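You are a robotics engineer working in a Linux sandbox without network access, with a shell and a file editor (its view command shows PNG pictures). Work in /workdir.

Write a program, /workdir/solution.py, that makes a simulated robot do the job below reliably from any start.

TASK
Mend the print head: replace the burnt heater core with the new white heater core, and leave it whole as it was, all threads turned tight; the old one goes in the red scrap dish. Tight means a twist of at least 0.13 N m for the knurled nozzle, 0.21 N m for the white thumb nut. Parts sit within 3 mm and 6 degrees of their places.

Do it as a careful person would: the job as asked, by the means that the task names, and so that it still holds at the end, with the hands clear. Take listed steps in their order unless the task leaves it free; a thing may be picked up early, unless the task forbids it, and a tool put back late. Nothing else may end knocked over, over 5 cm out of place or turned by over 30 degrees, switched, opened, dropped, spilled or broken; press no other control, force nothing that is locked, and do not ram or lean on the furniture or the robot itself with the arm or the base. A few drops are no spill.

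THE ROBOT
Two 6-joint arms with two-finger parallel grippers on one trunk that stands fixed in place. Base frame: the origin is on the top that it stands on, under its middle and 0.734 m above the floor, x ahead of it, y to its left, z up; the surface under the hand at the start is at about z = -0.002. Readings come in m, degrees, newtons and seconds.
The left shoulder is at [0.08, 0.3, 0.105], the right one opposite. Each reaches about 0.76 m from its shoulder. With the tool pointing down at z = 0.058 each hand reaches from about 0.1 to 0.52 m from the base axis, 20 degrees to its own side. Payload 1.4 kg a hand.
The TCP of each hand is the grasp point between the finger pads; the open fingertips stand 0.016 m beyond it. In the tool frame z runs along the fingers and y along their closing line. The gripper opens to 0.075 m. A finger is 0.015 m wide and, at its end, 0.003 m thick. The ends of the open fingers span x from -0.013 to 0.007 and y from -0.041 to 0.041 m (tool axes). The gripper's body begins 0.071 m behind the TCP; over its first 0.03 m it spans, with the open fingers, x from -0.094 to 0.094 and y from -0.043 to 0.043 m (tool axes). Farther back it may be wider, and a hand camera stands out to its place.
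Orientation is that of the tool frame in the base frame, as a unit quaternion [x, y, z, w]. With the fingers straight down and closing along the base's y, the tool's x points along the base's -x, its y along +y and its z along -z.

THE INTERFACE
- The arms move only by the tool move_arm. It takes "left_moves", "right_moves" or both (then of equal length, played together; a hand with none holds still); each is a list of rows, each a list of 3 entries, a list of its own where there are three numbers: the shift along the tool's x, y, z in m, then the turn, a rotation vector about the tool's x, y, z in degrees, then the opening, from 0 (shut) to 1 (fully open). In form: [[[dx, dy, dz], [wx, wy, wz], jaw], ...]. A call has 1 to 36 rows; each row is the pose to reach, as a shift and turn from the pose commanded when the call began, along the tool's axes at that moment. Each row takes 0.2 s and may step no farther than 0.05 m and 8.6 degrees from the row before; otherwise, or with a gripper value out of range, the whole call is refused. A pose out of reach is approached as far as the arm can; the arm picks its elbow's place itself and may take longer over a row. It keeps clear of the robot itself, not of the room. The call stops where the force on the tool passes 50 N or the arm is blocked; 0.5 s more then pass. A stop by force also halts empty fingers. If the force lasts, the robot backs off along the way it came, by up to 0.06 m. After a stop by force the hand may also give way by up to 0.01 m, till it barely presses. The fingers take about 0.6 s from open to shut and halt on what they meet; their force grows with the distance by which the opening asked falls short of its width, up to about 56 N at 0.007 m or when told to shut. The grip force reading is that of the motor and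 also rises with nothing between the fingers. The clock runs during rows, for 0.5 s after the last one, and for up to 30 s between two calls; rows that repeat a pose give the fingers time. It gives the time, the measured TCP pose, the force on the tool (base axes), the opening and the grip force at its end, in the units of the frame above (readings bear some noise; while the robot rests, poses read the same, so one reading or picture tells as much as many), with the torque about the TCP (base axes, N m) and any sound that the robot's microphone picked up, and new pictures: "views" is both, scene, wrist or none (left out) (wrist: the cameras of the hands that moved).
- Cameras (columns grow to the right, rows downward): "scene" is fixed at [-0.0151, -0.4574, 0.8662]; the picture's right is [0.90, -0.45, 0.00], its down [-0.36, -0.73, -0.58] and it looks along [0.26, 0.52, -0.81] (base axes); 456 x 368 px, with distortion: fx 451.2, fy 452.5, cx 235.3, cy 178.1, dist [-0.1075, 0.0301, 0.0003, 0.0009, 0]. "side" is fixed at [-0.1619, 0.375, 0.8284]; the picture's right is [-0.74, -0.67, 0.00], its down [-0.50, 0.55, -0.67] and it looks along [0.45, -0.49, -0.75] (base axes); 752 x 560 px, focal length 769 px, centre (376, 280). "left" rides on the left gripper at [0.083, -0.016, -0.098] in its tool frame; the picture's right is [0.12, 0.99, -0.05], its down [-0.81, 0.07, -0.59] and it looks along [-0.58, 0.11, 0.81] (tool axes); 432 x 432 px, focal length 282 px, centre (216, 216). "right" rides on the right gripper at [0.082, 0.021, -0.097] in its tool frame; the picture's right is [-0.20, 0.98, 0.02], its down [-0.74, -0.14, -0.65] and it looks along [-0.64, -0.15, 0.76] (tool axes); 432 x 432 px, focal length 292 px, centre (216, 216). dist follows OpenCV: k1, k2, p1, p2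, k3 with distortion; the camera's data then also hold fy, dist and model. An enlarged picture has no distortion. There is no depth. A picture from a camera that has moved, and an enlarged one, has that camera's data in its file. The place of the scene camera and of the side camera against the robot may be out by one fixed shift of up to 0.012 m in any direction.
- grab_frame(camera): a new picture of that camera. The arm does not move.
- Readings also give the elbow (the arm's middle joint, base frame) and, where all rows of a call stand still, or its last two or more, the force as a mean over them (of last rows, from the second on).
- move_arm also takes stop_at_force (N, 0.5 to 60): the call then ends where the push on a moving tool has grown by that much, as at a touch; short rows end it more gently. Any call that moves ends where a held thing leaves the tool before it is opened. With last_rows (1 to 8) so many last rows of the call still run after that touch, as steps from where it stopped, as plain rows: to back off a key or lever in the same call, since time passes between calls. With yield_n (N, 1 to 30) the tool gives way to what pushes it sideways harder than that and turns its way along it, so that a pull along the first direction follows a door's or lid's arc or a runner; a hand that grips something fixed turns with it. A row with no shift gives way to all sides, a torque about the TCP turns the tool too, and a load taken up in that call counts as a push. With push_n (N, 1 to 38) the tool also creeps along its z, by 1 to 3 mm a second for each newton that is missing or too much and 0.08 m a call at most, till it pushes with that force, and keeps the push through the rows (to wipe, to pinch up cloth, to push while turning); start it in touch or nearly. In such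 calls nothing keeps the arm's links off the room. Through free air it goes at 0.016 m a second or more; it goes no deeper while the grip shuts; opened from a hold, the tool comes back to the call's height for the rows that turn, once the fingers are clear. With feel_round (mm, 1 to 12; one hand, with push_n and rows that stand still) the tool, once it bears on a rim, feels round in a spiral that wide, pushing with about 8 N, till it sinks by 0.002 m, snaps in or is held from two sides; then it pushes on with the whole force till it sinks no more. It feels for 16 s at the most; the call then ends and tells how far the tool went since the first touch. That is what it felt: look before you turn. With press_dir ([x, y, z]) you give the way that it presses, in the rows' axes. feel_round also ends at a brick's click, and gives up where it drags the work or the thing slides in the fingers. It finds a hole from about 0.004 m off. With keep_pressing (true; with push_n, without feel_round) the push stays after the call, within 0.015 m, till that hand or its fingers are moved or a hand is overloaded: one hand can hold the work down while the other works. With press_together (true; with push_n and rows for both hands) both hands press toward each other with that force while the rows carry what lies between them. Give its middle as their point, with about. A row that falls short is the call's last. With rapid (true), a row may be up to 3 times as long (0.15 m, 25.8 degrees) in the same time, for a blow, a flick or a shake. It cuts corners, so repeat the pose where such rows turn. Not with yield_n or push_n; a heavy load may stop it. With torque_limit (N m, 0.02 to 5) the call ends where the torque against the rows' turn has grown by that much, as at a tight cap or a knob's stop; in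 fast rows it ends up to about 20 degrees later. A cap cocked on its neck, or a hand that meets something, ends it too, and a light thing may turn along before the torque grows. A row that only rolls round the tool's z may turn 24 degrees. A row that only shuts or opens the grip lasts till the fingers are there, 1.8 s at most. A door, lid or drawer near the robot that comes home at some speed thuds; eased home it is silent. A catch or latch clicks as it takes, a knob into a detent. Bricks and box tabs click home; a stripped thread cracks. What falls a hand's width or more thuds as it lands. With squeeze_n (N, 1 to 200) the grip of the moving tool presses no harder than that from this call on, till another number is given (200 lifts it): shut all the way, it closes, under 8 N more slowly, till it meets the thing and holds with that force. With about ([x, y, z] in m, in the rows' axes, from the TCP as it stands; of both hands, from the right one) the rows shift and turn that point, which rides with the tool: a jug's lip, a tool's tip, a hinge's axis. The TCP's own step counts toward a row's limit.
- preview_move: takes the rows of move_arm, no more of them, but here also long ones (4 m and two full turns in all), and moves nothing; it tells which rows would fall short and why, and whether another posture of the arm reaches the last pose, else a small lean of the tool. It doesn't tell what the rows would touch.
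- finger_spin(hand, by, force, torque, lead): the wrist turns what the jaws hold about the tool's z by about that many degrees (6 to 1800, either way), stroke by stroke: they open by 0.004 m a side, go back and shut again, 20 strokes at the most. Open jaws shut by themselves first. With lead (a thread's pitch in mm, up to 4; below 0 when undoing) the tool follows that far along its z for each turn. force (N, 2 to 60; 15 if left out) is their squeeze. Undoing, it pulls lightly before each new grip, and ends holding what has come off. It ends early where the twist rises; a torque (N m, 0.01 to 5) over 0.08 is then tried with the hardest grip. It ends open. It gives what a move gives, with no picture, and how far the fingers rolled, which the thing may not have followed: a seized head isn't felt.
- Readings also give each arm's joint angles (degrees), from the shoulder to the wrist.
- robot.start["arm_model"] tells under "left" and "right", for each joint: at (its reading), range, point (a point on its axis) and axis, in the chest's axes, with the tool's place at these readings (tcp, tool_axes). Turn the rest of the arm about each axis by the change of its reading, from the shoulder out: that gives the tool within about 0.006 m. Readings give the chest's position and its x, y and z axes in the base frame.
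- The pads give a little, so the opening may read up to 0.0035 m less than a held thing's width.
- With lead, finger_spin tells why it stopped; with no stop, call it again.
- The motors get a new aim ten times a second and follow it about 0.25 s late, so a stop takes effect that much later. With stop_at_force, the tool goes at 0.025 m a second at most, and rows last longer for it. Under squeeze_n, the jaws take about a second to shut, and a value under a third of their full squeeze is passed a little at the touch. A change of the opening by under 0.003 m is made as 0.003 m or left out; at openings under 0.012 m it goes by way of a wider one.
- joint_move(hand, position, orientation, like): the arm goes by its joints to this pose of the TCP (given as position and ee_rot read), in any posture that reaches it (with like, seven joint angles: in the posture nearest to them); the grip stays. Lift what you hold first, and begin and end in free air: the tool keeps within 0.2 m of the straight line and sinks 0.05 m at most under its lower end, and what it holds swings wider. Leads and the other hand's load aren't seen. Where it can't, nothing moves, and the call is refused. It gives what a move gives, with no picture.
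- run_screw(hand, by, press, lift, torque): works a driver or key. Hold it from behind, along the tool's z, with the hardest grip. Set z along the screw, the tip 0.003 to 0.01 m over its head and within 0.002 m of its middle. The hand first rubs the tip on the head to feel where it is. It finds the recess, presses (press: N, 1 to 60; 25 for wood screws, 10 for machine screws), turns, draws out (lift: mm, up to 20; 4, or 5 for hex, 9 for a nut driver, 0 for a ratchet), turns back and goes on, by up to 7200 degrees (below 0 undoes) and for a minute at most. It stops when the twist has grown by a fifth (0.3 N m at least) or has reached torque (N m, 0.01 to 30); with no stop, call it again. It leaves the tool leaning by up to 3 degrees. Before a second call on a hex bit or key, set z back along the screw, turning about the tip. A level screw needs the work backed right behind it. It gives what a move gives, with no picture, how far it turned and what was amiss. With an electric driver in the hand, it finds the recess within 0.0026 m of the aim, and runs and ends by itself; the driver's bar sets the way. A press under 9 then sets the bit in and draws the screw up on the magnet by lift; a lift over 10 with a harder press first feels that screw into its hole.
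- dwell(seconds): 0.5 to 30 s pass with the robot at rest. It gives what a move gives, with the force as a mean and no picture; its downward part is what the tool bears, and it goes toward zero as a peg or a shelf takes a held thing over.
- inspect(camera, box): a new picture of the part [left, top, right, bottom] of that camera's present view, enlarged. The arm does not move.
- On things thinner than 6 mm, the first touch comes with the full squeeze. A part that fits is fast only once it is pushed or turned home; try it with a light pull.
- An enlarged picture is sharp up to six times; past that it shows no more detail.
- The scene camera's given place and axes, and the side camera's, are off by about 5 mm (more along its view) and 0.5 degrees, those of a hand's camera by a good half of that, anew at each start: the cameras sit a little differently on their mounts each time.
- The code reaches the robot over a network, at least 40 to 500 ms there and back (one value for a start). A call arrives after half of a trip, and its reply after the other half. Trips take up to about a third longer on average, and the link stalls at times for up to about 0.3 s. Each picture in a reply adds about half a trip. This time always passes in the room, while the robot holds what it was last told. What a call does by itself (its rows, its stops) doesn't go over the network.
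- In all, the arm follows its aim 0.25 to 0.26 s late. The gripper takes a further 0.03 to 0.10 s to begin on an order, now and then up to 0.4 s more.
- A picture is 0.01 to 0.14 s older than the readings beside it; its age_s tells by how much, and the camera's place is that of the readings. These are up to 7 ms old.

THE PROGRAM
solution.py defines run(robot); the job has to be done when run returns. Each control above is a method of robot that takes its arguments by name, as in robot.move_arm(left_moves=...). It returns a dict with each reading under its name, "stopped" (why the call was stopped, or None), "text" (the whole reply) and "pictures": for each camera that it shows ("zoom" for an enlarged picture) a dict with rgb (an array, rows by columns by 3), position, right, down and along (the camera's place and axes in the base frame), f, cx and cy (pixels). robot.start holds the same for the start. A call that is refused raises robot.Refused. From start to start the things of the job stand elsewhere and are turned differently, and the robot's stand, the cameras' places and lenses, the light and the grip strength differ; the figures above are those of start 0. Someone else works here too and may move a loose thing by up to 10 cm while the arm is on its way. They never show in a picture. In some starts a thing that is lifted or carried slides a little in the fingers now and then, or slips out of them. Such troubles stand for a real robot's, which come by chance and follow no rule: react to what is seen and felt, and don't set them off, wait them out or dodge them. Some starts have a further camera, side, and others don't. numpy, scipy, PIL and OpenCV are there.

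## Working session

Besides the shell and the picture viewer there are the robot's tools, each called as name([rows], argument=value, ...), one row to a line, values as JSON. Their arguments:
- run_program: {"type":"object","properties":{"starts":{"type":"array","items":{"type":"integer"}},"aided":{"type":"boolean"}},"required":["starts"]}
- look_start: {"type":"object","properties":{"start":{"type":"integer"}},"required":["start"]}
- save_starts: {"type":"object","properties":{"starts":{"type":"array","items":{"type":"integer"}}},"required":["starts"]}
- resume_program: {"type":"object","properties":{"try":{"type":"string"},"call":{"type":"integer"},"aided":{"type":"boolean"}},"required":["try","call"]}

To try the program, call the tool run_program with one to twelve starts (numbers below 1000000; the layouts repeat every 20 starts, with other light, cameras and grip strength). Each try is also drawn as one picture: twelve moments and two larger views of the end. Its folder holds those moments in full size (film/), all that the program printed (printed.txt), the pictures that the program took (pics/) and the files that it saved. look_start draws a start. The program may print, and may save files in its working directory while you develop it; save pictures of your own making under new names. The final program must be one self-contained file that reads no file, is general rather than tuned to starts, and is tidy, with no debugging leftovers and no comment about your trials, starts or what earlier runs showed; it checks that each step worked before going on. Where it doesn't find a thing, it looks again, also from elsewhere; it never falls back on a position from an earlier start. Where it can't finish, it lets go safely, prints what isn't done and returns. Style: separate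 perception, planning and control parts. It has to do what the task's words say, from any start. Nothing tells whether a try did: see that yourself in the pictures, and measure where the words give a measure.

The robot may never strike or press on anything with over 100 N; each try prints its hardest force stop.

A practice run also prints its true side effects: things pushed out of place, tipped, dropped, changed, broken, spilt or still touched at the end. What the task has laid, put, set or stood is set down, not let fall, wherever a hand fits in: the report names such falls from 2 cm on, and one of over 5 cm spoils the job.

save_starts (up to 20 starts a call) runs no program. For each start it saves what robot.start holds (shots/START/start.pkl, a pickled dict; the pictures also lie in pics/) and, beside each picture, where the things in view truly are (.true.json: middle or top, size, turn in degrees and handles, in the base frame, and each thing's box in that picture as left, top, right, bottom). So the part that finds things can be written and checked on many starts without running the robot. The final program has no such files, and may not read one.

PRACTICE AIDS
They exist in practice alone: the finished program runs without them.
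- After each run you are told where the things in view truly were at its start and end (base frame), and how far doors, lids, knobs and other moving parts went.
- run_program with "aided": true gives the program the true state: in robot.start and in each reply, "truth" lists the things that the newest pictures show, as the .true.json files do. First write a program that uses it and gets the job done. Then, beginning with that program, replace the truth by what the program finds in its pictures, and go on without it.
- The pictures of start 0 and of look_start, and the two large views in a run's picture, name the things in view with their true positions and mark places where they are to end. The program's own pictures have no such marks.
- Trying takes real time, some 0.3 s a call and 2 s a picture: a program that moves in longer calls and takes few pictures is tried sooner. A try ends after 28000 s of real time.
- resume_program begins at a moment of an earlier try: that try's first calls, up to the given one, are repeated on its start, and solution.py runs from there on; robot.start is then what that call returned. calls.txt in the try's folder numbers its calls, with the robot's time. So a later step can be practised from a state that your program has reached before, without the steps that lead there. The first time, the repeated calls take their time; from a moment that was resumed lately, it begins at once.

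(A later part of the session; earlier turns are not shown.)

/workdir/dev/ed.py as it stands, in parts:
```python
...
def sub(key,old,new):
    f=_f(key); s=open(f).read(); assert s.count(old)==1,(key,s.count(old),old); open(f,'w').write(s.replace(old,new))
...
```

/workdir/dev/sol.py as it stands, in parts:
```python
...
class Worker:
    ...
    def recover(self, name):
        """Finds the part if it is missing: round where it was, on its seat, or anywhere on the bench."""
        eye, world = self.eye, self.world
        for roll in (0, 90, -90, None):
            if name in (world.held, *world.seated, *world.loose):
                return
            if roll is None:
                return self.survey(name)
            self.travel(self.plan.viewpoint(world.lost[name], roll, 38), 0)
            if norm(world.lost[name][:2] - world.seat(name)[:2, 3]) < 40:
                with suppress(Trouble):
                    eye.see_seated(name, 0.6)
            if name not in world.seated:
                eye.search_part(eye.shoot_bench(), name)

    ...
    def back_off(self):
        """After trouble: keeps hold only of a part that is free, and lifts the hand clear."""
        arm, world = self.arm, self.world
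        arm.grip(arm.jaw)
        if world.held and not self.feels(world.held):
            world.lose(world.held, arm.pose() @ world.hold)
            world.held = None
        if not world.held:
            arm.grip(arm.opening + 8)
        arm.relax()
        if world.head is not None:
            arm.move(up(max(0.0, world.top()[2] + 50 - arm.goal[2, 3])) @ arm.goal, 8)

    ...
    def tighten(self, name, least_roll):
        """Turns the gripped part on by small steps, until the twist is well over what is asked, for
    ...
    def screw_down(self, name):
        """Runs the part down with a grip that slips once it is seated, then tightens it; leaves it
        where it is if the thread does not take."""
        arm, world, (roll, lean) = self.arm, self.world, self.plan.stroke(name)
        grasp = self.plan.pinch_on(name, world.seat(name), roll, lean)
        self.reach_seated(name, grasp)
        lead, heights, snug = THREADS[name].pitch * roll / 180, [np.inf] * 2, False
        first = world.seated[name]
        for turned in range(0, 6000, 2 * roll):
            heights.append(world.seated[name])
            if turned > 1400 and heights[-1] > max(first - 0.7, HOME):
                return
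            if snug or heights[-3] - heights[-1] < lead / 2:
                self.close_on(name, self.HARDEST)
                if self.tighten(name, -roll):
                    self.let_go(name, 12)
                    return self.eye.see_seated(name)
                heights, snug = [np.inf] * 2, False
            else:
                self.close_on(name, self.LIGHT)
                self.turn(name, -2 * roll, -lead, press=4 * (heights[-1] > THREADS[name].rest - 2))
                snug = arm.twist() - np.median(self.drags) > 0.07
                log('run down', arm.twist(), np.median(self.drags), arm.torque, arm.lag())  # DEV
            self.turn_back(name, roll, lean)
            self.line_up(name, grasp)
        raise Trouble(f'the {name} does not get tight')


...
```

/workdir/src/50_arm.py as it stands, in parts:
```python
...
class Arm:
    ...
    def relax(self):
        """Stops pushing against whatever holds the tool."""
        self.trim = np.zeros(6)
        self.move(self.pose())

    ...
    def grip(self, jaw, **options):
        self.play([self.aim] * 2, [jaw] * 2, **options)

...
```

```bash
cd /workdir && cat src/30_tracker.py src/35_spotting.py src/38_eye.py
```

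```text
# ======================================================================================
# Perception: fitting models to pictures
# ======================================================================================

def tone(rgb):
    """Log colour with brightness played down: its differences hardly depend on the light."""
    mix = np.array([[0.2, 0.2, 0.2], [1, -1, 0], [0.5, 0.5, -1]], np.float32)
    return np.log(np.asarray(rgb, np.float32) + 20) @ mix.T


def wood_like(rgb, wood):
    """Which pixels have the hue of the wood, in light or in shadow."""
    def hue(colour):
        colour = np.asarray(colour, np.float32) + 3
        return np.log(colour[..., :2] / colour[..., 1:])

    rgb, own = cv2.GaussianBlur(rgb.astype(np.float32), (0, 0), 0.8), hue(wood)
    along, across = np.moveaxis(hue(rgb) @ np.array([own, own[::-1] * [-1, 1]]).T / (own @ own), 2, 0)
    brightness = rgb.sum(2) / np.sum(wood)
    return (along > 0.7) & (along < 1.6) & (abs(across) < 0.2) & (brightness > 0.35) & (brightness < 1.8)


class Picture:
    """A picture of a hand camera; clear tells which pixels the hand leaves free."""

    def __init__(self, data, wood):
        self.rgb, self.f = np.ascontiguousarray(data['rgb'], np.uint8), data['f']
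        self.centre = np.array([data['cx'], data['cy']]) - 0.5
        self.size = np.array(self.rgb.shape[1::-1])
        if data.get('dist') is not None:
            ideal = np.array([[self.f, 0, self.centre[0]], [0, self.f, self.centre[1]], [0, 0, 1]])
            lens = ideal.copy()
            lens[1, 1] = data.get('fy', self.f)
            self.rgb = cv2.undistort(self.rgb, lens, np.array(data['dist'], float), None, ideal)
        axes = Rotation.from_matrix(np.c_[data['right'], data['down'], data['along']])
        self.pose = frame(np.array(data['position']) * 1e3, axes.as_rotvec(degrees=True))
        self.woody, self.clear = wood_like(self.rgb, wood), np.ones(self.rgb.shape[:2], bool)
        self.wood = np.median(self.rgb[self.woody], axis=0) if self.woody.mean() > 0.1 else wood
        self.colours = {**COLOURS, 'wood': self.wood}

    def silhouette(self, placed, margin):
        """Which pixels lie on the placed solids or within margin pixels of them."""
        mask = np.zeros(self.rgb.shape[:2], np.uint8)
        for solid, pose, _ in placed:
            cv2.fillConvexPoly(mask, cv2.convexHull(self.project(apply(pose, solid.points)).astype(np.int32)), 1)
        return cv2.dilate(mask, np.ones((2 * margin + 1, 2 * margin + 1))) > 0

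    def from_above(self, image, grid, height):
        """What the image holds for a grid of places at this height; zero outside the picture."""
        pixels = self.pixels(np.dstack([grid, np.full(grid.shape[:2], height)])).astype(np.float32)
        return cv2.remap(image.astype(np.float32), pixels, None, cv2.INTER_LINEAR)

    def project(self, points):
        """Pixels of points in the camera's frame."""
        return self.f * points[..., :2] / np.maximum(points[..., 2:], 5) + self.centre

    def rays(self, pixels):
        flat = (np.asarray(pixels) - self.centre) / self.f
        return np.concatenate([flat, np.ones(flat.shape[:-1] + (1,))], -1)

    def pixels(self, points):
        """Pixels of points in the world."""
        return self.project(apply(inv(self.pose), points))

    def on_level(self, pixels, height):
        """The points of the world at this height that the pixels show."""
        rays = self.rays(pixels) @ self.pose[:3, :3].T
        return self.pose[:3, 3] + rays * (height - self.pose[2, 3]) / np.minimum(rays[..., 2:], -1e-3)

    def holds(self, pixels, border=0):
        return ((pixels >= border) & (pixels <= self.size - 1 - border)).all(-1)


def solids_at(poses):
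    """The placed solids (solid, pose, body) of bodies at the given poses."""
    return [(solid, pose, body) for body, pose in poses.items() for solid in SHAPES[body]]


def first_hit(picture, placed, pixels):
    """For each pixel the index of the nearest of the placed solids, or -1."""
    rays = picture.rays(pixels)
    depth, index = np.full(len(pixels), np.inf), np.full(len(pixels), -1)
    for k, (solid, pose, _) in enumerate(placed):
        corners = picture.project(apply(pose, solid.points))
        near = np.flatnonzero(((pixels >= corners.min(0)) & (pixels <= corners.max(0))).all(1))
        if not len(near):
            continue
        back, normals = inv(pose), solid.planes[:, :3]
        slope = rays[near] @ (normals @ back[:3, :3]).T
        at = -(normals @ back[:3, 3] + solid.planes[:, 3]) / np.where(slope == 0, 1e-12, slope)
        enter, leave = np.where(slope < 0, at, 0).max(1), np.where(slope >= 0, at, np.inf).min(1)
        hit = (enter < leave) & (enter - solid.sunk < depth[near])
        depth[near[hit]], index[near[hit]] = enter[hit] - solid.sunk, k
    return index


def outline(picture, placed, wanted):
    """Samples of the visible outlines of the wanted bodies, with the change of tone across each."""
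    parts = []
    for k, (solid, pose, body) in enumerate(placed):
        points = apply(pose, solid.points)
        if body not in wanted or solid.weight <= 0 or points[:, 2].min() < 10:
            continue
        corners = picture.project(points)
        i = cv2.convexHull(corners.astype(np.float32), returnPoints=False)[:, 0]
        j = np.roll(i, -1)
        sides = corners[j] - corners[i]
        lengths = norm(sides, axis=1) + 1e-9
        ends = np.r_[0, np.cumsum(lengths)]
        count = int(np.clip(ends[-1] / 5, 12, 400))
        along = (np.arange(count) + 0.5) * ends[-1] / count
        e = np.searchsorted(ends, along) - 1
        i, j, t = i[e], j[e], (along - ends[e]) / lengths[e]
        pixel = corners[i] + t[:, None] * sides[e]
        t = (t / points[j, 2] / (t / points[j, 2] + (1 - t) / points[i, 2]))[:, None]
        parts.append(dict(solid=np.full(count, k), pixel=pixel,
                          i=i, j=j, t=t,  # DEV
                          normal=np.c_[sides[e, 1], -sides[e, 0]] / lengths[e, None],
                          point=solid.points[i] * (1 - t) + solid.points[j] * t,
                          weight=np.full(count, solid.weight), body=np.full(count, body, object)))
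    if not parts:
        return None
    edges = {key: np.concatenate([p[key] for p in parts]) for key in parts[0]}
    edges = subset(edges, picture.holds(edges['pixel'], 5))
    probes = np.vstack([edges['pixel'] + d * edges['normal'] for d in (-2.5, -0.3, 0.3, 2.5)])
    deep, inside, outside, beyond = first_hit(picture, placed, probes).reshape(4, -1)
    names = np.array([solid.colour for solid, _, _ in placed] + ['wood'])
    tones = tone([picture.colours[name] for name in names])
    edges['step'] = tones[edges['solid']] - tones[beyond]
    edges = subset(edges, (inside == edges['solid']) & (names[deep] == names[inside])
                   & (names[outside] == names[beyond]) & (norm(edges['step'], axis=1) > 0.22))
    return edges if len(edges['solid']) > 5 else None


def subset(table, keep):
    return {key: column[keep] for key, column in table.items()}


def find_edges(image, edges, reach):
    """Along each normal, the nearest change of tone of the expected kind: pixels, and which exist."""
    pixel, normal = edges['pixel'], edges['normal']
    offsets = np.arange(-int(reach) - 5, int(reach) + 5.1, 0.5)
    profile = 0
    for beside in range(-2, 3):
        start = pixel + beside * normal[:, ::-1] * [-1, 1]
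        grid = (start[:, None] + offsets[None, :, None] * normal[:, None]).astype(np.float32)
        profile = profile + cv2.remap(image, grid[..., 0], grid[..., 1], cv2.INTER_LINEAR,
                                      borderMode=cv2.BORDER_REPLICATE) / 5
    change = -6 * gaussian_filter1d(tone(profile), 2.4, axis=1, order=1, mode='nearest')
    size = norm(edges['step'], axis=1)[:, None]
    like = np.einsum('nsc,nc->ns', change, edges['step'] / size)
    unlike = np.sqrt(np.maximum((change ** 2).sum(2) - like ** 2, 0))
    match = (like - 0.35 * unlike) / size
    peak = (match >= np.roll(match, 1, 1)) & (match > np.roll(match, -1, 1)) & (abs(offsets) <= reach)
    score = np.where(peak, np.minimum(match, 0.7) * np.exp(-0.5 * (offsets / reach) ** 2), 0)
    best = np.clip(score.argmax(1), 8, len(offsets) - 9)
    window = profile[np.arange(len(best))[:, None], best[:, None] + np.arange(-8, 9)]
    contrast = window[:, 2:5].mean(1) - window[:, -5:-2].mean(1)
    slope = np.maximum(-np.diff(np.einsum('nsc,nc->ns', window, contrast), axis=1), 0)[:, 2:-2]
    slope = np.maximum(slope - 0.25 * slope.max(1, keepdims=True), 0) + 1e-9
    shift = offsets[best] + slope @ (np.arange(12) - 5.5) / 2 / slope.sum(1)
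    return pixel + shift[:, None] * normal, score.max(1) > 0.13


def slide(picture, edges, reach):
    """The shift, in pixels, at which the outline meets most changes of tone."""
    small = cv2.GaussianBlur(tone(cv2.pyrDown(picture.rgb)), (0, 0), 1.5)
    reach = int(min(reach, picture.size.min()) / 2)
    slopes = np.pad(np.dstack(np.gradient(small, axis=(1, 0))), [(reach, reach), (reach, reach), (0, 0)])
    edges = subset(edges, slice(None, None, 1 + len(edges['pixel']) // 150))
    score = 0
    for (u, v), normal, step in zip((edges['pixel'] / 2).round().astype(int), edges['normal'], edges['step']):
        expected = (-4.5 * np.outer(normal, step) / (step @ step)).astype(np.float32).ravel()
        score = score + np.clip(slopes[v:v + 2 * reach + 1, u:u + 2 * reach + 1] @ expected, 0, 0.5)
    best = np.unravel_index(score.argmax(), score.shape)
    return 2.0 * (np.array(best[::-1]) - reach)


def fit(picture, poses, wanted, spread, reaches):
    """Finds the parameters x, expected within +-spread of zero, that lay the outlines on the picture.

    poses(x) maps the names of bodies to their poses in the camera.  Gives x and the share of the
    wanted bodies' outlines that was met.
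    """
    x, prior = np.zeros(len(spread)), 1 / np.square(np.array(spread, float))
    image, share = picture.rgb.astype(np.float32), 0.0
    for reach in reaches:
        edges = outline(picture, solids_at(poses(x)), wanted)
        if edges is None:
            return x, 0.0
        edges['seen'], found = find_edges(image, edges, reach)
        met = subset(edges, found)
        groups = [(body, met['body'] == body) for body in wanted]

        def misses(values):
            placed, points = poses(values), np.empty_like(met['point'])
            for body, rows in groups:
                points[rows] = apply(placed[body], met['point'][rows])
            return ((picture.project(points) - met['seen']) * met['normal']).sum(1)

        for tolerance in (reach / 2, reach / 4):
            miss, base = misses(x), x
            slopes = np.array([(misses(x + 1e-3 * e) - miss) / 1e-3 for e in np.eye(len(x))]).T
            for _ in range(6):
                left = miss + slopes @ (x - base)
                weight = 0.3 * met['weight'] / (1 + (left / tolerance) ** 2) ** 1.5 / max(tolerance, 1) ** 2
                x = x - np.linalg.solve(slopes.T @ (slopes * weight[:, None]) + np.diag(prior),
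                                        slopes.T @ (weight * left) + prior * x)
        close = abs(misses(x)) < 1.2 + picture.f / 600
        share = met['weight'][close].sum() / edges['weight'].sum()
        edges['r'] = np.full(len(found), 99.0); edges['r'][found] = misses(x)  # DEV
    picture.__dict__.setdefault('fits', {})[tuple(wanted)] = {k: edges[k] for k in ('pixel', 'r')}  # DEV
    return x, share


# ======================================================================================
# Perception: first guesses from wide pictures
# ======================================================================================

def colours_round(picture, poses, body):
    """For a grid of pixels on and around a body: the names of the models' colours, and the colours seen."""
    placed = solids_at(poses)
    corners = np.vstack([picture.project(apply(poses[body], solid.points)) for solid in SHAPES[body]])
    pixels = corners.min(0) + square_grid((0.5, 0.5), 0.625, 0.05).reshape(-1, 2) * np.ptp(corners, axis=0)
    pixels = pixels[picture.holds(pixels)].round().astype(int)
    pixels = pixels[picture.clear[pixels[:, 1], pixels[:, 0]]]
    names = np.array([solid.colour for solid, _, _ in placed] + ['wood'])
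    return names[first_hit(picture, placed, pixels)], picture.rgb[pixels[:, 1], pixels[:, 0]]


def resemblance(picture, poses, body):
    """How well, from -1 to 1, the colours on and around a body agree with those of the models."""
    names, seen = colours_round(picture, poses, body)
    if len(names) < 400:
        return -1.0
    expected, seen = tone([picture.colours[name] for name in names]), tone(seen)
    expected, seen = expected - expected.mean(0), seen - seen.mean(0)
    return float((expected * seen).sum() / (norm(expected) * norm(seen) + 1e-6))


def learn_shade(picture, poses, body):
    """Makes the colours that the picture expects as bright as they show on and around the body."""
    names, seen = colours_round(picture, poses, body)
    for name in set(names):
        colour = np.array(picture.colours[name])
        picture.colours[name] = colour * np.clip(np.median(seen[names == name].sum(1)) / colour.sum(), 0.25, 1.5)


def patches(mask, least):
    """The outlines of the mask's patches of at least so many pixels."""
    found, _ = cv2.findContours(mask.astype(np.uint8), cv2.RETR_EXTERNAL, cv2.CHAIN_APPROX_NONE)
    return [patch[:, 0] for patch in found if cv2.contourArea(patch) >= least]


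def bare_wood(picture):
    """Which pixels show the bare bench."""
    mask = cv2.morphologyEx((picture.woody & picture.clear).astype(np.uint8), cv2.MORPH_OPEN, np.ones((3, 3)))
    _, labels, stats, _ = cv2.connectedComponentsWithStats(mask, connectivity=4)
    return (mask > 0) & (stats[labels, cv2.CC_STAT_AREA] > 600)


def red_things(picture):
    red, green, blue = np.moveaxis(picture.rgb + 5.0, 2, 0)
    return (red > 1.8 * green) & (red > 1.5 * blue) & (green - blue < 0.22 * (red - blue)) & picture.clear


def head_guesses(picture, scale):
    """Poses of the whole head that explain a blue patch as its cover, the best first."""
    red, green, blue = np.moveaxis(picture.rgb + 10.0, 2, 0)
    view, sketch, guesses = inv(picture.pose), 'sketch of the head', []
    for patch in patches((blue > 1.5 * red) & (blue > 1.2 * green), 20):
        place = picture.on_level(patch.mean(0), 90)
        width = np.sqrt(cv2.contourArea(patch)) * apply(view, place)[2] / picture.f
        if 16 < width < 50 and norm(place) < 900:
            poses = [frame(place - [0, 0, 90], (0, 0, yaw)) for yaw in range(0, 360, 10)]
            scores = [resemblance(picture, {sketch: view @ pose @ scale}, sketch) for pose in poses]
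            guesses.append((max(scores), poses[np.argmax(scores)]))
    return [pose for score, pose in sorted(guesses, key=lambda guess: -guess[0]) if score > 0.45]


def find_dish(pictures, grid, level):
    """The middle of the red patch that is most like the square dish, or None."""
    seen = sum(picture.from_above(picture.clear, grid, level + 15) for picture in pictures)
    red = sum(picture.from_above(red_things(picture), grid, level + 15) for picture in pictures)
    mask = cv2.morphologyEx((red > 0.5 * seen + 0.1).astype(np.uint8), cv2.MORPH_OPEN, np.ones((3, 3)))
    best, best_score = None, 0.6
    for patch in patches(mask, 100):
        rim = grid[patch[:, 1], patch[:, 0]].astype(np.float32)
        middle, sides, _ = cv2.minAreaRect(rim)
        score = cv2.contourArea(rim) / max(sides) ** 2
        log('red', np.array(middle), np.array(sides), score)  # DEV
        if 55 < min(sides) and max(sides) < 115 and score > best_score:
            best, best_score = np.array(middle), score
    return best


def part_guesses(picture, name, grid, level):
    """Places where the picture shows a spot of the part's colour, the best first."""
    step = tone(COLOURS[SHAPES[name][0].colour]) - tone(picture.wood)
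    change = (tone(picture.rgb) - tone(picture.wood)) / norm(step)
    like = change @ step / norm(step)
    unlike = np.sqrt(np.maximum((change ** 2).sum(2) - like ** 2, 0))
    likeness = np.clip(np.minimum(like, 2.5 - like) - 0.7 * unlike - 0.2, 0, 0.5) * picture.clear
    likeness = picture.from_above(likeness, grid, level + 8)
    bare = picture.from_above(bare_wood(picture), grid, level)
    size = HANDLING[name].width / norm(grid[0, 1] - grid[0, 0])
    score = cv2.GaussianBlur(likeness, (0, 0), 0.35 * size) - cv2.GaussianBlur(likeness, (0, 0), size)
    score *= cv2.GaussianBlur(bare, (0, 0), size) ** 2
    peaks = (score > 0.01) & (score == cv2.dilate(score, np.ones((int(2 * size), int(2 * size)))))
    log('peaks', np.sort(score[peaks])[::-1][:4] * 100)  # DEV
    return grid[peaks][np.argsort(-score[peaks])]


class Eye:
    """The hand camera of one arm; it keeps that arm's World up to date."""

    PIVOT = frame((15, 0, 60))
    SHADE = 190.0  # things this near the camera lie in the hand's shade

    def __init__(self, arm):
        self.arm, self.world = arm, World()
        self.wood = COLOURS['wood']
        self.wide = Picture(arm.robot.start['pictures'][arm.side], self.wood)
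        self.mount = inv(arm.read) @ self.wide.pose
        self.views, self.wood_samples = [], []
        self.bench = square_grid(arm.chain.points[0], 640, 2.5).astype(np.float32)

    def shoot(self, points=None, margin=8.0):
        """A picture, enlarged about the points if they are given."""
        arm, wide = self.arm, self.wide
        camera = arm.pose() @ self.mount
        if points is None:
            data = arm.robot.grab_frame(camera=arm.side)['pictures'][arm.side]
        else:
            local = apply(inv(camera), np.atleast_2d(points))
            pixels = wide.project(local)
            half = np.ptp(pixels, axis=0).max() / 2 + margin * wide.f / max(local[:, 2].min(), 10)
            half = int(np.clip(half, wide.size[0] / 12, wide.size.min() / 2))
            middle = np.clip((pixels.min(0) + pixels.max(0)) / 2, half, wide.size - half).astype(int)
            box = np.r_[middle - half, middle + half].tolist()
            data = arm.robot.inspect(camera=arm.side, box=box)['pictures']['zoom']
        picture = Picture(data, self.wood)
        picture.pose = camera
        picture.clear = ~picture.silhouette(solids_at(self.hand(self.mount)), 5)
        return picture

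    def hand(self, mount):
        """The fingers and what they hold, as poses in the camera."""
        world = self.world
        poses = {name: inv(mount) @ frame((0, side * self.arm.opening / 2, 0)) for name, side in FINGERS.items()}
        if world.held:
            poses[world.held] = inv(mount) @ world.hold @ world.scale()
        return poses

    def scene(self, picture, head, taller=0.0):
        """The head at this pose, the parts on it and the hand, as poses in the camera."""
        head = inv(picture.pose) @ head @ self.world.scale(taller)
        parts = {name: head @ frame(SEATS[name]) @ up(rise / self.world.height)
                 for name, rise in self.world.seated.items()}
        return {'head': head, **parts, **self.hand(self.mount)}

    def calibrate_mount(self):
        """Finds how the camera sits on the hand from the fingers' outlines; gives the share that was met."""
        tips = apply(self.arm.pose(), [(0, 35, 16), (0, -35, 16), (0, 0, -20)])
        for points, spread, reaches in ((None, 2.5, (20, 14, 10, 6, 3, 3)), (tips, 0.5, (6, 3, 3))):
            x, share = fit(self.shoot(points), lambda x: self.hand(nudge(self.mount, x)), list(FINGERS),
                           [spread] * 3 + [spread / 14] * 3, reaches)
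            log('mount', x, share)  # DEV
            if share < 0.4:
                break
            self.mount = nudge(self.mount, x)
        return share

    def see_head(self, head, spread, reaches, margin=8.0):
        """Fits the head near the given pose: the picture, the pose, its added height in % and the fit's share."""
        box = [(x, y, z) for x in (-30, 55) for y in (-28, 30) for z in (10, 100)]
        picture = self.shoot(apply(head @ self.world.scale(), box), margin)

        def placed(x):
            return nudge(head @ self.PIVOT, x) @ inv(self.PIVOT)

        x, share = fit(picture, lambda x: self.scene(picture, placed(x), x[6]),
                       ['head', *(name for name in self.world.seated if name not in THREADS)], spread, reaches)
        log('head', share, x)  # DEV
        return picture, placed(x), x[6], share

    def study_head(self, head, spread, reaches, margin=8.0):
        """Takes a view of the head into the calibration, if the head is there."""
        world = self.world
        picture, head, taller, share = self.see_head(head, spread, reaches, margin)
        if share < 0.55:
            return False
        local = inv(picture.pose) @ head
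        local[:3, 3] /= world.width
        self.views.append((self.arm.q.copy(), local))
        shape = world.height * (1 + taller / 100) / world.width
        world.head, world.width = calibrate(self.arm.chain, self.views, self.mount, self.PIVOT)
        world.height = shape * world.width
        self.arm.forget_bias()
        log('cal', self.arm.chain.offset, self.arm.chain.sag, world.width * 100, world.height * 100, world.head[:3, 3])  # DEV
        return True

    def search_head(self):
        """Looks for the head in a wide picture, and learns the wood's colour from around it."""
        picture = self.shoot()
        taller = 8 / (1 + 2 * len(self.views))
        for guess in head_guesses(picture, self.world.scale())[:2]:
            if self.study_head(guess, [20, 20, 25, 3, 3, 12, taller], (40, 28, 20, 12, 8, 5, 3, 3), 35):
                pixels = picture.pixels(apply(guess, lathe([(100, 0), (135, 0), (170, 0)], (10, 0))))
                u, v = pixels[picture.holds(pixels)].astype(int).T
                self.wood_samples.extend(picture.rgb[v, u][picture.clear[v, u]] + 1.0)
                sums = np.sum(self.wood_samples, axis=1, keepdims=True)
                self.wood = np.median(self.wood_samples / sums, axis=0) * np.median(sums)
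                return

    def locate(self):
        """Finds the tool's true pose from the head's outlines; gives the picture."""
        for spread, reaches in ((3, (16, 10, 6, 3, 3)), (8, (36, 24, 16, 10, 6, 3, 3))):
            picture, seen, _, share = self.see_head(self.world.head, [spread] * 3 + [spread / 4] * 3 + [0.01], reaches)
            if share > 0.5:
                picture.pose = self.world.head @ inv(seen) @ picture.pose
                self.arm.correct(picture.pose @ inv(self.mount))
                return picture
        raise Trouble('the head is not to be seen where it was')

    def fit_part(self, picture, name, pose, spread, reaches, axes=np.eye(4), squash=0.0):
        """Refines a part's pose; spread tells how far it may shift and turn in the given axes, squash
        how much it is flattened along their y.  Gives the pose and how sure it is, from 0 to 1, that
        the part is there."""
        others, view, across = self.scene(picture, self.world.head), inv(picture.pose), (inv(pose) @ axes)[:, 1]
        scale = (np.eye(4) - squash * np.outer(across, across)) @ self.world.scale()

        def placed(x):
            return nudge(pose, np.r_[axes[:3, :3] @ x[:3], axes[:3, :3] @ x[3:]])

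        def poses(x):
            return {**others, name: view @ placed(x) @ scale}

        if norm(apply(view, pose[:3, 3])) < self.SHADE:
            learn_shade(picture, poses(np.zeros(6)), name)
        x, share = fit(picture, poses, [name], spread, reaches)
        alike = resemblance(picture, poses(x), name)
        log('fit', name, share, alike, x, round(tilt(pose)))  # DEV
        return placed(x), np.sqrt(share * max(alike, 0))

    def see_loose(self, name, poses, reach):
        """Looks for a part within reach of any of the poses; gives its pose and how sure that is."""
        world, guesses = self.world, []
        picture = self.shoot(world.corners(name, poses[0]), reach + 8)
        view = inv(picture.pose)
        for pose in poses:
            edges = outline(picture, solids_at({name: view @ pose @ world.scale()}), [name])
            if edges is not None and reach > 10:
                shift = slide(picture, edges, reach * picture.f / (view @ pose)[2, 3])
                pose = frame(picture.on_level(picture.pixels(pose[:3, 3]) + shift, pose[2, 3]) - pose[:3, 3]) @ pose
            guesses.append((resemblance(picture, {name: view @ pose @ world.scale()}, name), pose))
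        best_of_tilt = {round(tilt(pose)): pose for _, pose in sorted(guesses, key=lambda guess: guess[0])}
        fits = [self.fit_part(picture, name, pose, [4, 4, 2, 0.01, 0.01, 8 if name == 'duct' or slant % 180 else 0.01],
                              (20, 12, 8, 4, 3)) for slant, pose in best_of_tilt.items()]
        return max(fits, key=lambda found: found[1])

    def search_part(self, picture, name):
        """Looks closer at the spots of a wide picture that might be the part; True if one is."""
        world = self.world
        for place in part_guesses(picture, name, self.bench, world.level())[:5]:
            log('guess', place)  # DEV
            if all(norm(place - world.middle(*other)[:2]) > 15 for other in world.loose.items()):
                pose, sure = self.see_loose(name, world.resting_poses(name, place), 25)
                if sure > 0.62:
                    world.loose[name] = pose
                    return True
        return False

    def see_held(self):
        """Finds how the part sits in the fingers; it may have slid or swung in them."""
        world, name, tool = self.world, self.world.held, self.arm.pose()
        picture = self.shoot(world.corners(name, tool @ world.hold), 14)
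        picture.clear[:] = True
        squash = max(0.0, 0.98 - self.arm.opening / (HANDLING[name].width * world.width)) * (name == 'cover')
        spread = np.array([1.5, 0.3, 0.8, 0.3, 2, 2 if name == 'duct' else 0.01])
        pose, sure = self.fit_part(picture, name, tool @ world.hold, spread, (20, 12, 8, 4, 3), tool, squash)
        if sure < 0.6:
            fits = [self.fit_part(picture, name, tool @ nudge(world.hold, [0, 0, sunk, 0, swung, 0]),
                                  spread * [2, 1, 4, 1, 4, 1], (30, 20, 12, 8, 4, 3), tool, squash)
                    for sunk in (0, 4) for swung in (-20, 0, 20)]
            pose, sure = max([(pose, sure + 0.1), *fits], key=lambda found: found[1])
        if sure < 0.5:
            raise Trouble(f'the {name} does not sit well in the fingers')
        world.hold = inv(tool) @ pose

    def see_seated(self, name, least=0.35):
        """Looks at the head and measures how high above its seat the part sits."""
        world, picture = self.world, self.locate()
        seat = world.seat(name)
        pose, sure = self.fit_part(picture, name, up(world.seated.get(name, rest_of(name))) @ seat,
                                   [0.1, 0.1, 3, 0.2, 0.2, 0.2], (10, 6, 4, 3))
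        if sure < least:
            raise Trouble(f'the {name} is not to be seen on the head')
        world.seated[name] = pose[2, 3] - seat[2, 3]
        return world.seated[name]

    def shoot_bench(self):
        """A wide picture in which the head, being known, counts as not seen."""
        picture = self.shoot()
        picture.clear &= ~picture.silhouette(solids_at(self.scene(picture, self.world.head)), 2)
        return picture

    def share_round(self, mask_of, spot, radius):
        """How much of what a new picture shows round the spot is of the kind that mask_of picks."""
        picture, grid = self.shoot(), square_grid(spot, radius, 2)
        seen = (picture.from_above(picture.clear, grid, spot[2]) > 0.9) & (norm(grid - spot[:2], axis=2) < radius)
        share = (picture.from_above(mask_of(picture), grid, spot[2])[seen].sum() + 10) / (seen.sum() + 10)
        log('spot', seen.mean(), share)  # DEV
        return share
```

```bash
cd /workdir && cat dev/ed.py dev/build.py dev/res.py dev/full.py; sed -n 1,80p dev/hooks.py
```

```text
import glob
def _f(key): 
    f=glob.glob('/workdir/src/*%s*.py'%key); assert len(f)==1,(key,f); return f[0]
def sub(key,old,new):
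    f=_f(key); s=open(f).read(); assert s.count(old)==1,(key,s.count(old),old); open(f,'w').write(s.replace(old,new))
def span(key,a,b,new):
    f=_f(key); s=open(f).read(); assert s.count(a)==1,(key,s.count(a),a); i=s.index(a); j=s.index(b,i+1) if b else len(s); open(f,'w').write(s[:i]+new+s[j:])
import glob,re,sys,json,os
def dims():
    src=''.join(open(f).read() for f in sorted(glob.glob('/workdir/src/*.py')))
    D={k:float(v) for k,v in re.findall(r'«(\w+):([-\d.]+)»',src)}
    if os.path.exists('/workdir/dev/dims.json'): D.update({k:v for k,v in json.load(open('/workdir/dev/dims.json')).items() if k in D})
    return D
def source(dev=True):
    src=''.join(open(f).read() for f in sorted(glob.glob('/workdir/src/*.py'))); D=dims()
    src=re.sub(r'«(\w+)(:[-\d.]+)?»',lambda m:'%g'%round(D[m.group(1)],2),src)
    if not dev: src=''.join(l for l in src.splitlines(True) if '# DEV' not in l).rstrip()+'\n'
    return src
if __name__=='__main__':
    s=source(len(sys.argv)>1)
    if len(sys.argv)>1: s+=open('/workdir/dev/hooks.py').read()+''.join(open(f).read() for f in sys.argv[1:])
    compile(s,'s','exec'); open('/workdir/solution.py','w').write(s); open('/workdir/dev/sol.py','w').write(source())
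# summary of runs: python3 dev/res.py 027
import sys,glob,re
for d in sorted(glob.glob('/workdir/runs/%s_*'%sys.argv[1]),key=lambda d:int(d.split('start')[1])):
    try: L=open(d+'/log.txt',errors='ignore').read().split('\n')
    except OSError: continue
    tw=[];step=''
    for l in L:
        if 'STEP' in l: step=l.split('STEP')[1]; tw.append([])
        if '] tighten' in l: tw[-1].append(float(l.split()[4]))
    cal=[l for l in L if '] cal ' in l]; c=re.findall(r'\] ([\d.]+) ([\d.]+) \[',cal[-1]) if cal else ''
    print(d.split('/')[-1],c,'last:',step,'| twist',[(len(t),max(t)) for t in tw if t],'snap' if any('snap' in l for l in L) else 'NO SNAP')
    n=0
    for l in L:
        if 'head pan' in l or n>12: continue
        if 'TROUBLE' in l or 'Error' in l or ('REPLY' in l and not re.search(r"None \['heard: (pop|snap)'\]",l)): print('    ',l[:150]); n+=1
# ---- dev hooks
import pickle, time, sys, traceback, os
np.set_printoptions(precision=2, suppress=True, linewidth=200)
PICS = []; CALLS = [0]; T0 = time.time()
def log(*a):
    with open('log.txt', 'a') as f: print('[%d p%d]' % (CALLS[0], len(PICS) - 1), *[('%.2f' % x if isinstance(x, (float, np.floating)) else x) for x in a], file=f)
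class Spy:
    def __init__(s, r): s.r = r; s.start = r.start; s.Refused = r.Refused; s.truth = r.start.get('truth')
    def __getattr__(s, n):
        def call(**kw):
            CALLS[0] += 1; d = getattr(s.r, n)(**kw); s.truth = d.get('truth')
            extra = [l for l in d['text'].split('\n') if not l.startswith(('left_', 'right_', 'head pan', 'chest', 'time', 'left joints', 'right joints')) and 'times; it has' not in l and 'stops so far' not in l and l.strip() not in ('', 'taken')]
            if d.get('stopped') or extra: log('REPLY', n, d.get('stopped'), extra)
            return d
        return call
_shoot = Eye.shoot
def shoot(s, *a, **k):
    p = _shoot(s, *a, **k); f = sys._getframe(1); p.name = f.f_code.co_name + '<' + f.f_back.f_code.co_name + '<' + f.f_back.f_back.f_code.co_name; w = s.world
    p.state = dict(q=s.arm.q.copy(), head=w.head, width=w.width, height=w.height, mount=s.mount.copy(), seated=dict(w.seated), loose=dict(w.loose), held=w.held, hold=w.hold, dish=w.dish, truth=s.arm.robot.truth, guess=p.pose.copy(), call=CALLS[0], side=s.arm.side, wood=s.wood); p.opening = s.arm.opening; PICS.append(p); return p
Eye.shoot = shoot
MOVES = []; _play = Arm.play
def play(s, *a, **k):
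    _play(s, *a, **k); MOVES.append(dict(call=CALLS[0], aim=s.aim.copy(), q=s.q.copy(), F=s.force, T=s.torque, o=s.opening, t=s.reply['time'], pose=s.pose(), goal=s.goal))
Arm.play = play
def show(a, tag):
    log(tag, 't', a.reply['time'], 'e', gap(a.read, a.chain.read_pose(a.aim)), 'q6 %.0f' % a.q[5], 'F', a.force, 'T', a.torque, 'o', a.opening, a.reply[a.side + '_gripper_force'])
def thing(truth, name): return next((t for t in truth if t['name'] == name and 'centre' in t), None)
class Pk(pickle.Pickler):
    def persistent_id(s, o):
        if isinstance(o, Spy): return 'robot'
        if isinstance(o, type) and globals().get(o.__name__) is o and o.__module__ == __name__: return o.__name__
class Up(pickle.Unpickler):
    def persistent_load(s, i): return s.robot if i == 'robot' else globals()[i]
OUT = {}
def checkpoint(obj, tag):
    with open('ck_%s.pkl' % tag, 'wb') as f: Pk(f).dump((obj, CALLS[0], OUT))
    log('CHECKPOINT', tag, 'call', CALLS[0], 't', MOVES and MOVES[-1]['t'])
    if tag == STOP: raise SystemError('stop')
STOP = None
def restore(robot, path):
    u = Up(open(path, 'rb')); u.robot = robot; obj, CALLS[0], o = u.load(); OUT.update(o); return obj
main = run
def run(robot):
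    robot = Spy(robot); OUT.update({k: dict(v) for k, v in robot.start.get('pictures', {}).items() if k in ('scene', 'side')})
    try: main(robot)
    except SystemError: pass
    except Exception: log(traceback.format_exc()); print(traceback.format_exc()[-600:])
    finally:
        pickle.dump(MOVES, open('moves.pkl', 'wb'))
        pickle.dump([dict(p.__dict__, kind='pic', woody=np.packbits(p.woody), clear=np.packbits(p.clear)) for p in PICS], open('log.pkl', 'wb')); log('real s', time.time() - T0, 'cpu', time.process_time())
```

```bash
cd /workdir && python3 dev/res.py 028 | cut -c1-200; grep -n -B6 -A10 "out of reach" runs/028_start111/log.txt | cut -c1-330 | head -50
```

```text
028_start100 [('102.04', '100.31')] last:  fit the nut | twist [(6, 0.32), (6, 0.4)] snap
028_start101 [('93.87', '94.98')] last:  fit the nut | twist [(20, 0.27), (8, 0.39)] snap
     [393 p101] TROUBLE the cover is not where it was ['install', 'fetch', 'pick_up']
028_start106 [('92.21', '93.31')] last:  fit the nut | twist [(20, 0.29), (8, 0.41)] snap
     [410 p108] TROUBLE the cover is not where it was ['install', 'fetch', 'pick_up']
     [473 p125] REPLY move_arm stopped in row 6 (right hand): the held thing left the tool; the commanded pose is now the measured one ['stopped in row 6 (
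     [473 p125] TROUBLE a move was cut short (stopped in row 6 (right hand): the held thing left the tool; the commanded pose is now the measured one) ['in
028_start110 [('91.27', '91.82')] last:  fit the nut | twist [(22, 0.3), (7, 0.4)] snap
028_start111 [('95.06', '101.32')] last:  fit the nut | twist [(4, 0.32), (8, 0.47)] snap
     [562 p152] REPLY move_arm None ["right hand out of reach, approached as far as the arm can: row 1 (row 1: the arm can't take that pose from this postu
     [562 p152] TROUBLE a move was cut short (out of reach) ['install', 'screw_down', 'let_go', 'grip', 'play', 'play']
028_start112 [('88.42', '88.98')] last:  fit the nut | twist [(7, 0.37), (7, 0.45)] snap
028_start113 [('97.38', '98.05')] last:  fit the nut | twist [(6, 0.33), (6, 0.43)] snap
     [505 p133] TROUBLE the fingers do not line up with the nozzle ['install', 'screw_down', 'line_up']
028_start114 [('96.68', '107.25')] last:  fit the nut | twist [(24, 0.31), (6, 0.39)] snap
     [268 p70] TROUBLE the new core is not where it was ['install', 'fetch', 'pick_up']
028_start115 [('91.84', '92.48')] last:  fit the nut | twist [(6, 0.32), (7, 0.41)] snap
028_start116 [('100.29', '110.34')] last:  fit the nut | twist [(8, 0.3), (6, 0.44)] snap
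028_start117 [('98.79', '108.08')] last:  fit the nut | twist [(4, 0.31), (4, 0.45)] snap
     [166 p48] REPLY move_arm stopped in row 5 (right hand): the held thing left the tool; the commanded pose is now the measured one ['stopped in row 5 (r
     [166 p48] TROUBLE a move was cut short (stopped in row 5 (right hand): the held thing left the tool; the commanded pose is now the measured one) ['rem
     [308 p80] TROUBLE something is in the way of the hand ['install', 'fetch', 'pick_up', 'settle']
     [549 p147] TROUBLE the duct cannot be gripped as its seat needs ['install', 'fetch']
     [635 p168] TROUBLE the duct cannot be gripped as its seat needs ['install', 'fetch']
     [730 p190] TROUBLE the duct cannot be gripped as its seat needs ['install', 'fetch']
     [829 p213] TROUBLE the duct cannot be gripped as its seat needs ['install', 'fetch']
028_start118 [('93.75', '94.56')] last:  fit the nut | twist [(20, 0.33), (6, 0.41)] snap
444-[556 p152] tighten 97.21 0.34 [ 0.13 -0.33  0.41] [-1.2   0.64  0.35 -0.14  0.19  2.18] [-0.8 -2.2  0.6]
445-[557 p152] tighten 94.21 0.37 [ 0.12 -0.32  0.45] [-1.08  0.59  0.35 -0.14  0.21  2.42] [-0.5 -1.9 -0.1]
446-[558 p152] tighten 91.21 0.37 [ 0.09 -0.31  0.41] [-0.85  0.45  0.36 -0.09  0.33  2.63] [-0.8 -3.   0.9]
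447-[559 p152] tighten 88.21 0.39 [ 0.03 -0.38  0.44] [-0.43 -0.29  0.35 -0.12  0.24  2.7 ] [-0.9 -2.6  0.3]
448-[560 p152] tighten 85.21 0.36 [ 0.06 -0.31  0.41] [-0.5  -0.09  0.36 -0.37  0.25  2.46] [-2.4 -3.3  0.2]
449-[561 p152] tighten 82.21 0.43 [ 0.34 -0.05  0.48] [-0.94  0.25  0.36 -0.41  0.17  3.1 ] [-1.3 -5.2 -0.3]
450:[562 p152] REPLY move_arm None ["right hand out of reach, approached as far as the arm can: row 1 (row 1: the arm can't take that pose from this posture; short by 0.0 m and 3.0 degrees)"]
451:[562 p152] TROUBLE a move was cut short (out of reach) ['install', 'screw_down', 'let_go', 'grip', 'play', 'play']
452-[566 p152] route [18, 48, 72, 89]
453-[568 p153] head 0.92 [ 0.05  0.5   0.21  0.1   0.08  0.21 -0.  ]
454-[570 p154] head 0.91 [ 0.26 -0.94  0.26 -0.08 -0.03 -0.08  0.  ]
455-[570 p154] fit nut 0.85 0.87 [-0.01 -0.01  0.02  0.01 -0.    0.  ] 0
456-[570 p154] line up nut -1.31 [-0.14  0.33  9.65 -0.21 -0.01 -0.25] bias [-0.1  -0.07 -0.77  0.49  0.22 -0.17]
457-[572 p155] head 0.90 [-0.12 -0.08 -0.03 -0.06 -0.07 -0.13  0.  ]
458-[572 p155] fit nut 0.94 0.86 [-0.01 -0.01 -0.01  0.01 -0.01 -0.  ] 0
459-[572 p155] line up nut -1.32 [ 0.27 -0.49  0.15  0.07  0.01  0.02] bias [ 0.14 -0.03 -0.77  0.55  0.29 -0.04]
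460-[574 p155] run down 0.09 0.00 [ 0.09 -0.03  0.06] [ 0.76 -1.6  -0.61 -0.6  -0.17  1.03]
461-[576 p156] head 0.92 [-0.37  0.74 -0.16 -0.03 -0.09  0.17  0.  ]
```

```bash
cd /workdir/dev && cat > _e.py <<'E'
from ed import *
sub('60_',"""        arm.grip(arm.jaw)
        if world.held and""","""        with suppress(Trouble):
            arm.grip(arm.jaw)
        if world.held and""")
sub('60_',"""                if self.tighten(name, -roll):
""","""                if self.tighten(name, -roll):
                    arm.relax()
""")
E
python3 _e.py && cd .. && python3 dev/build.py dev/full.py && python3 dev/check.py; cp -r src old/src_v4
```

```text
undefined self in top
long lines [] lines 1832
```

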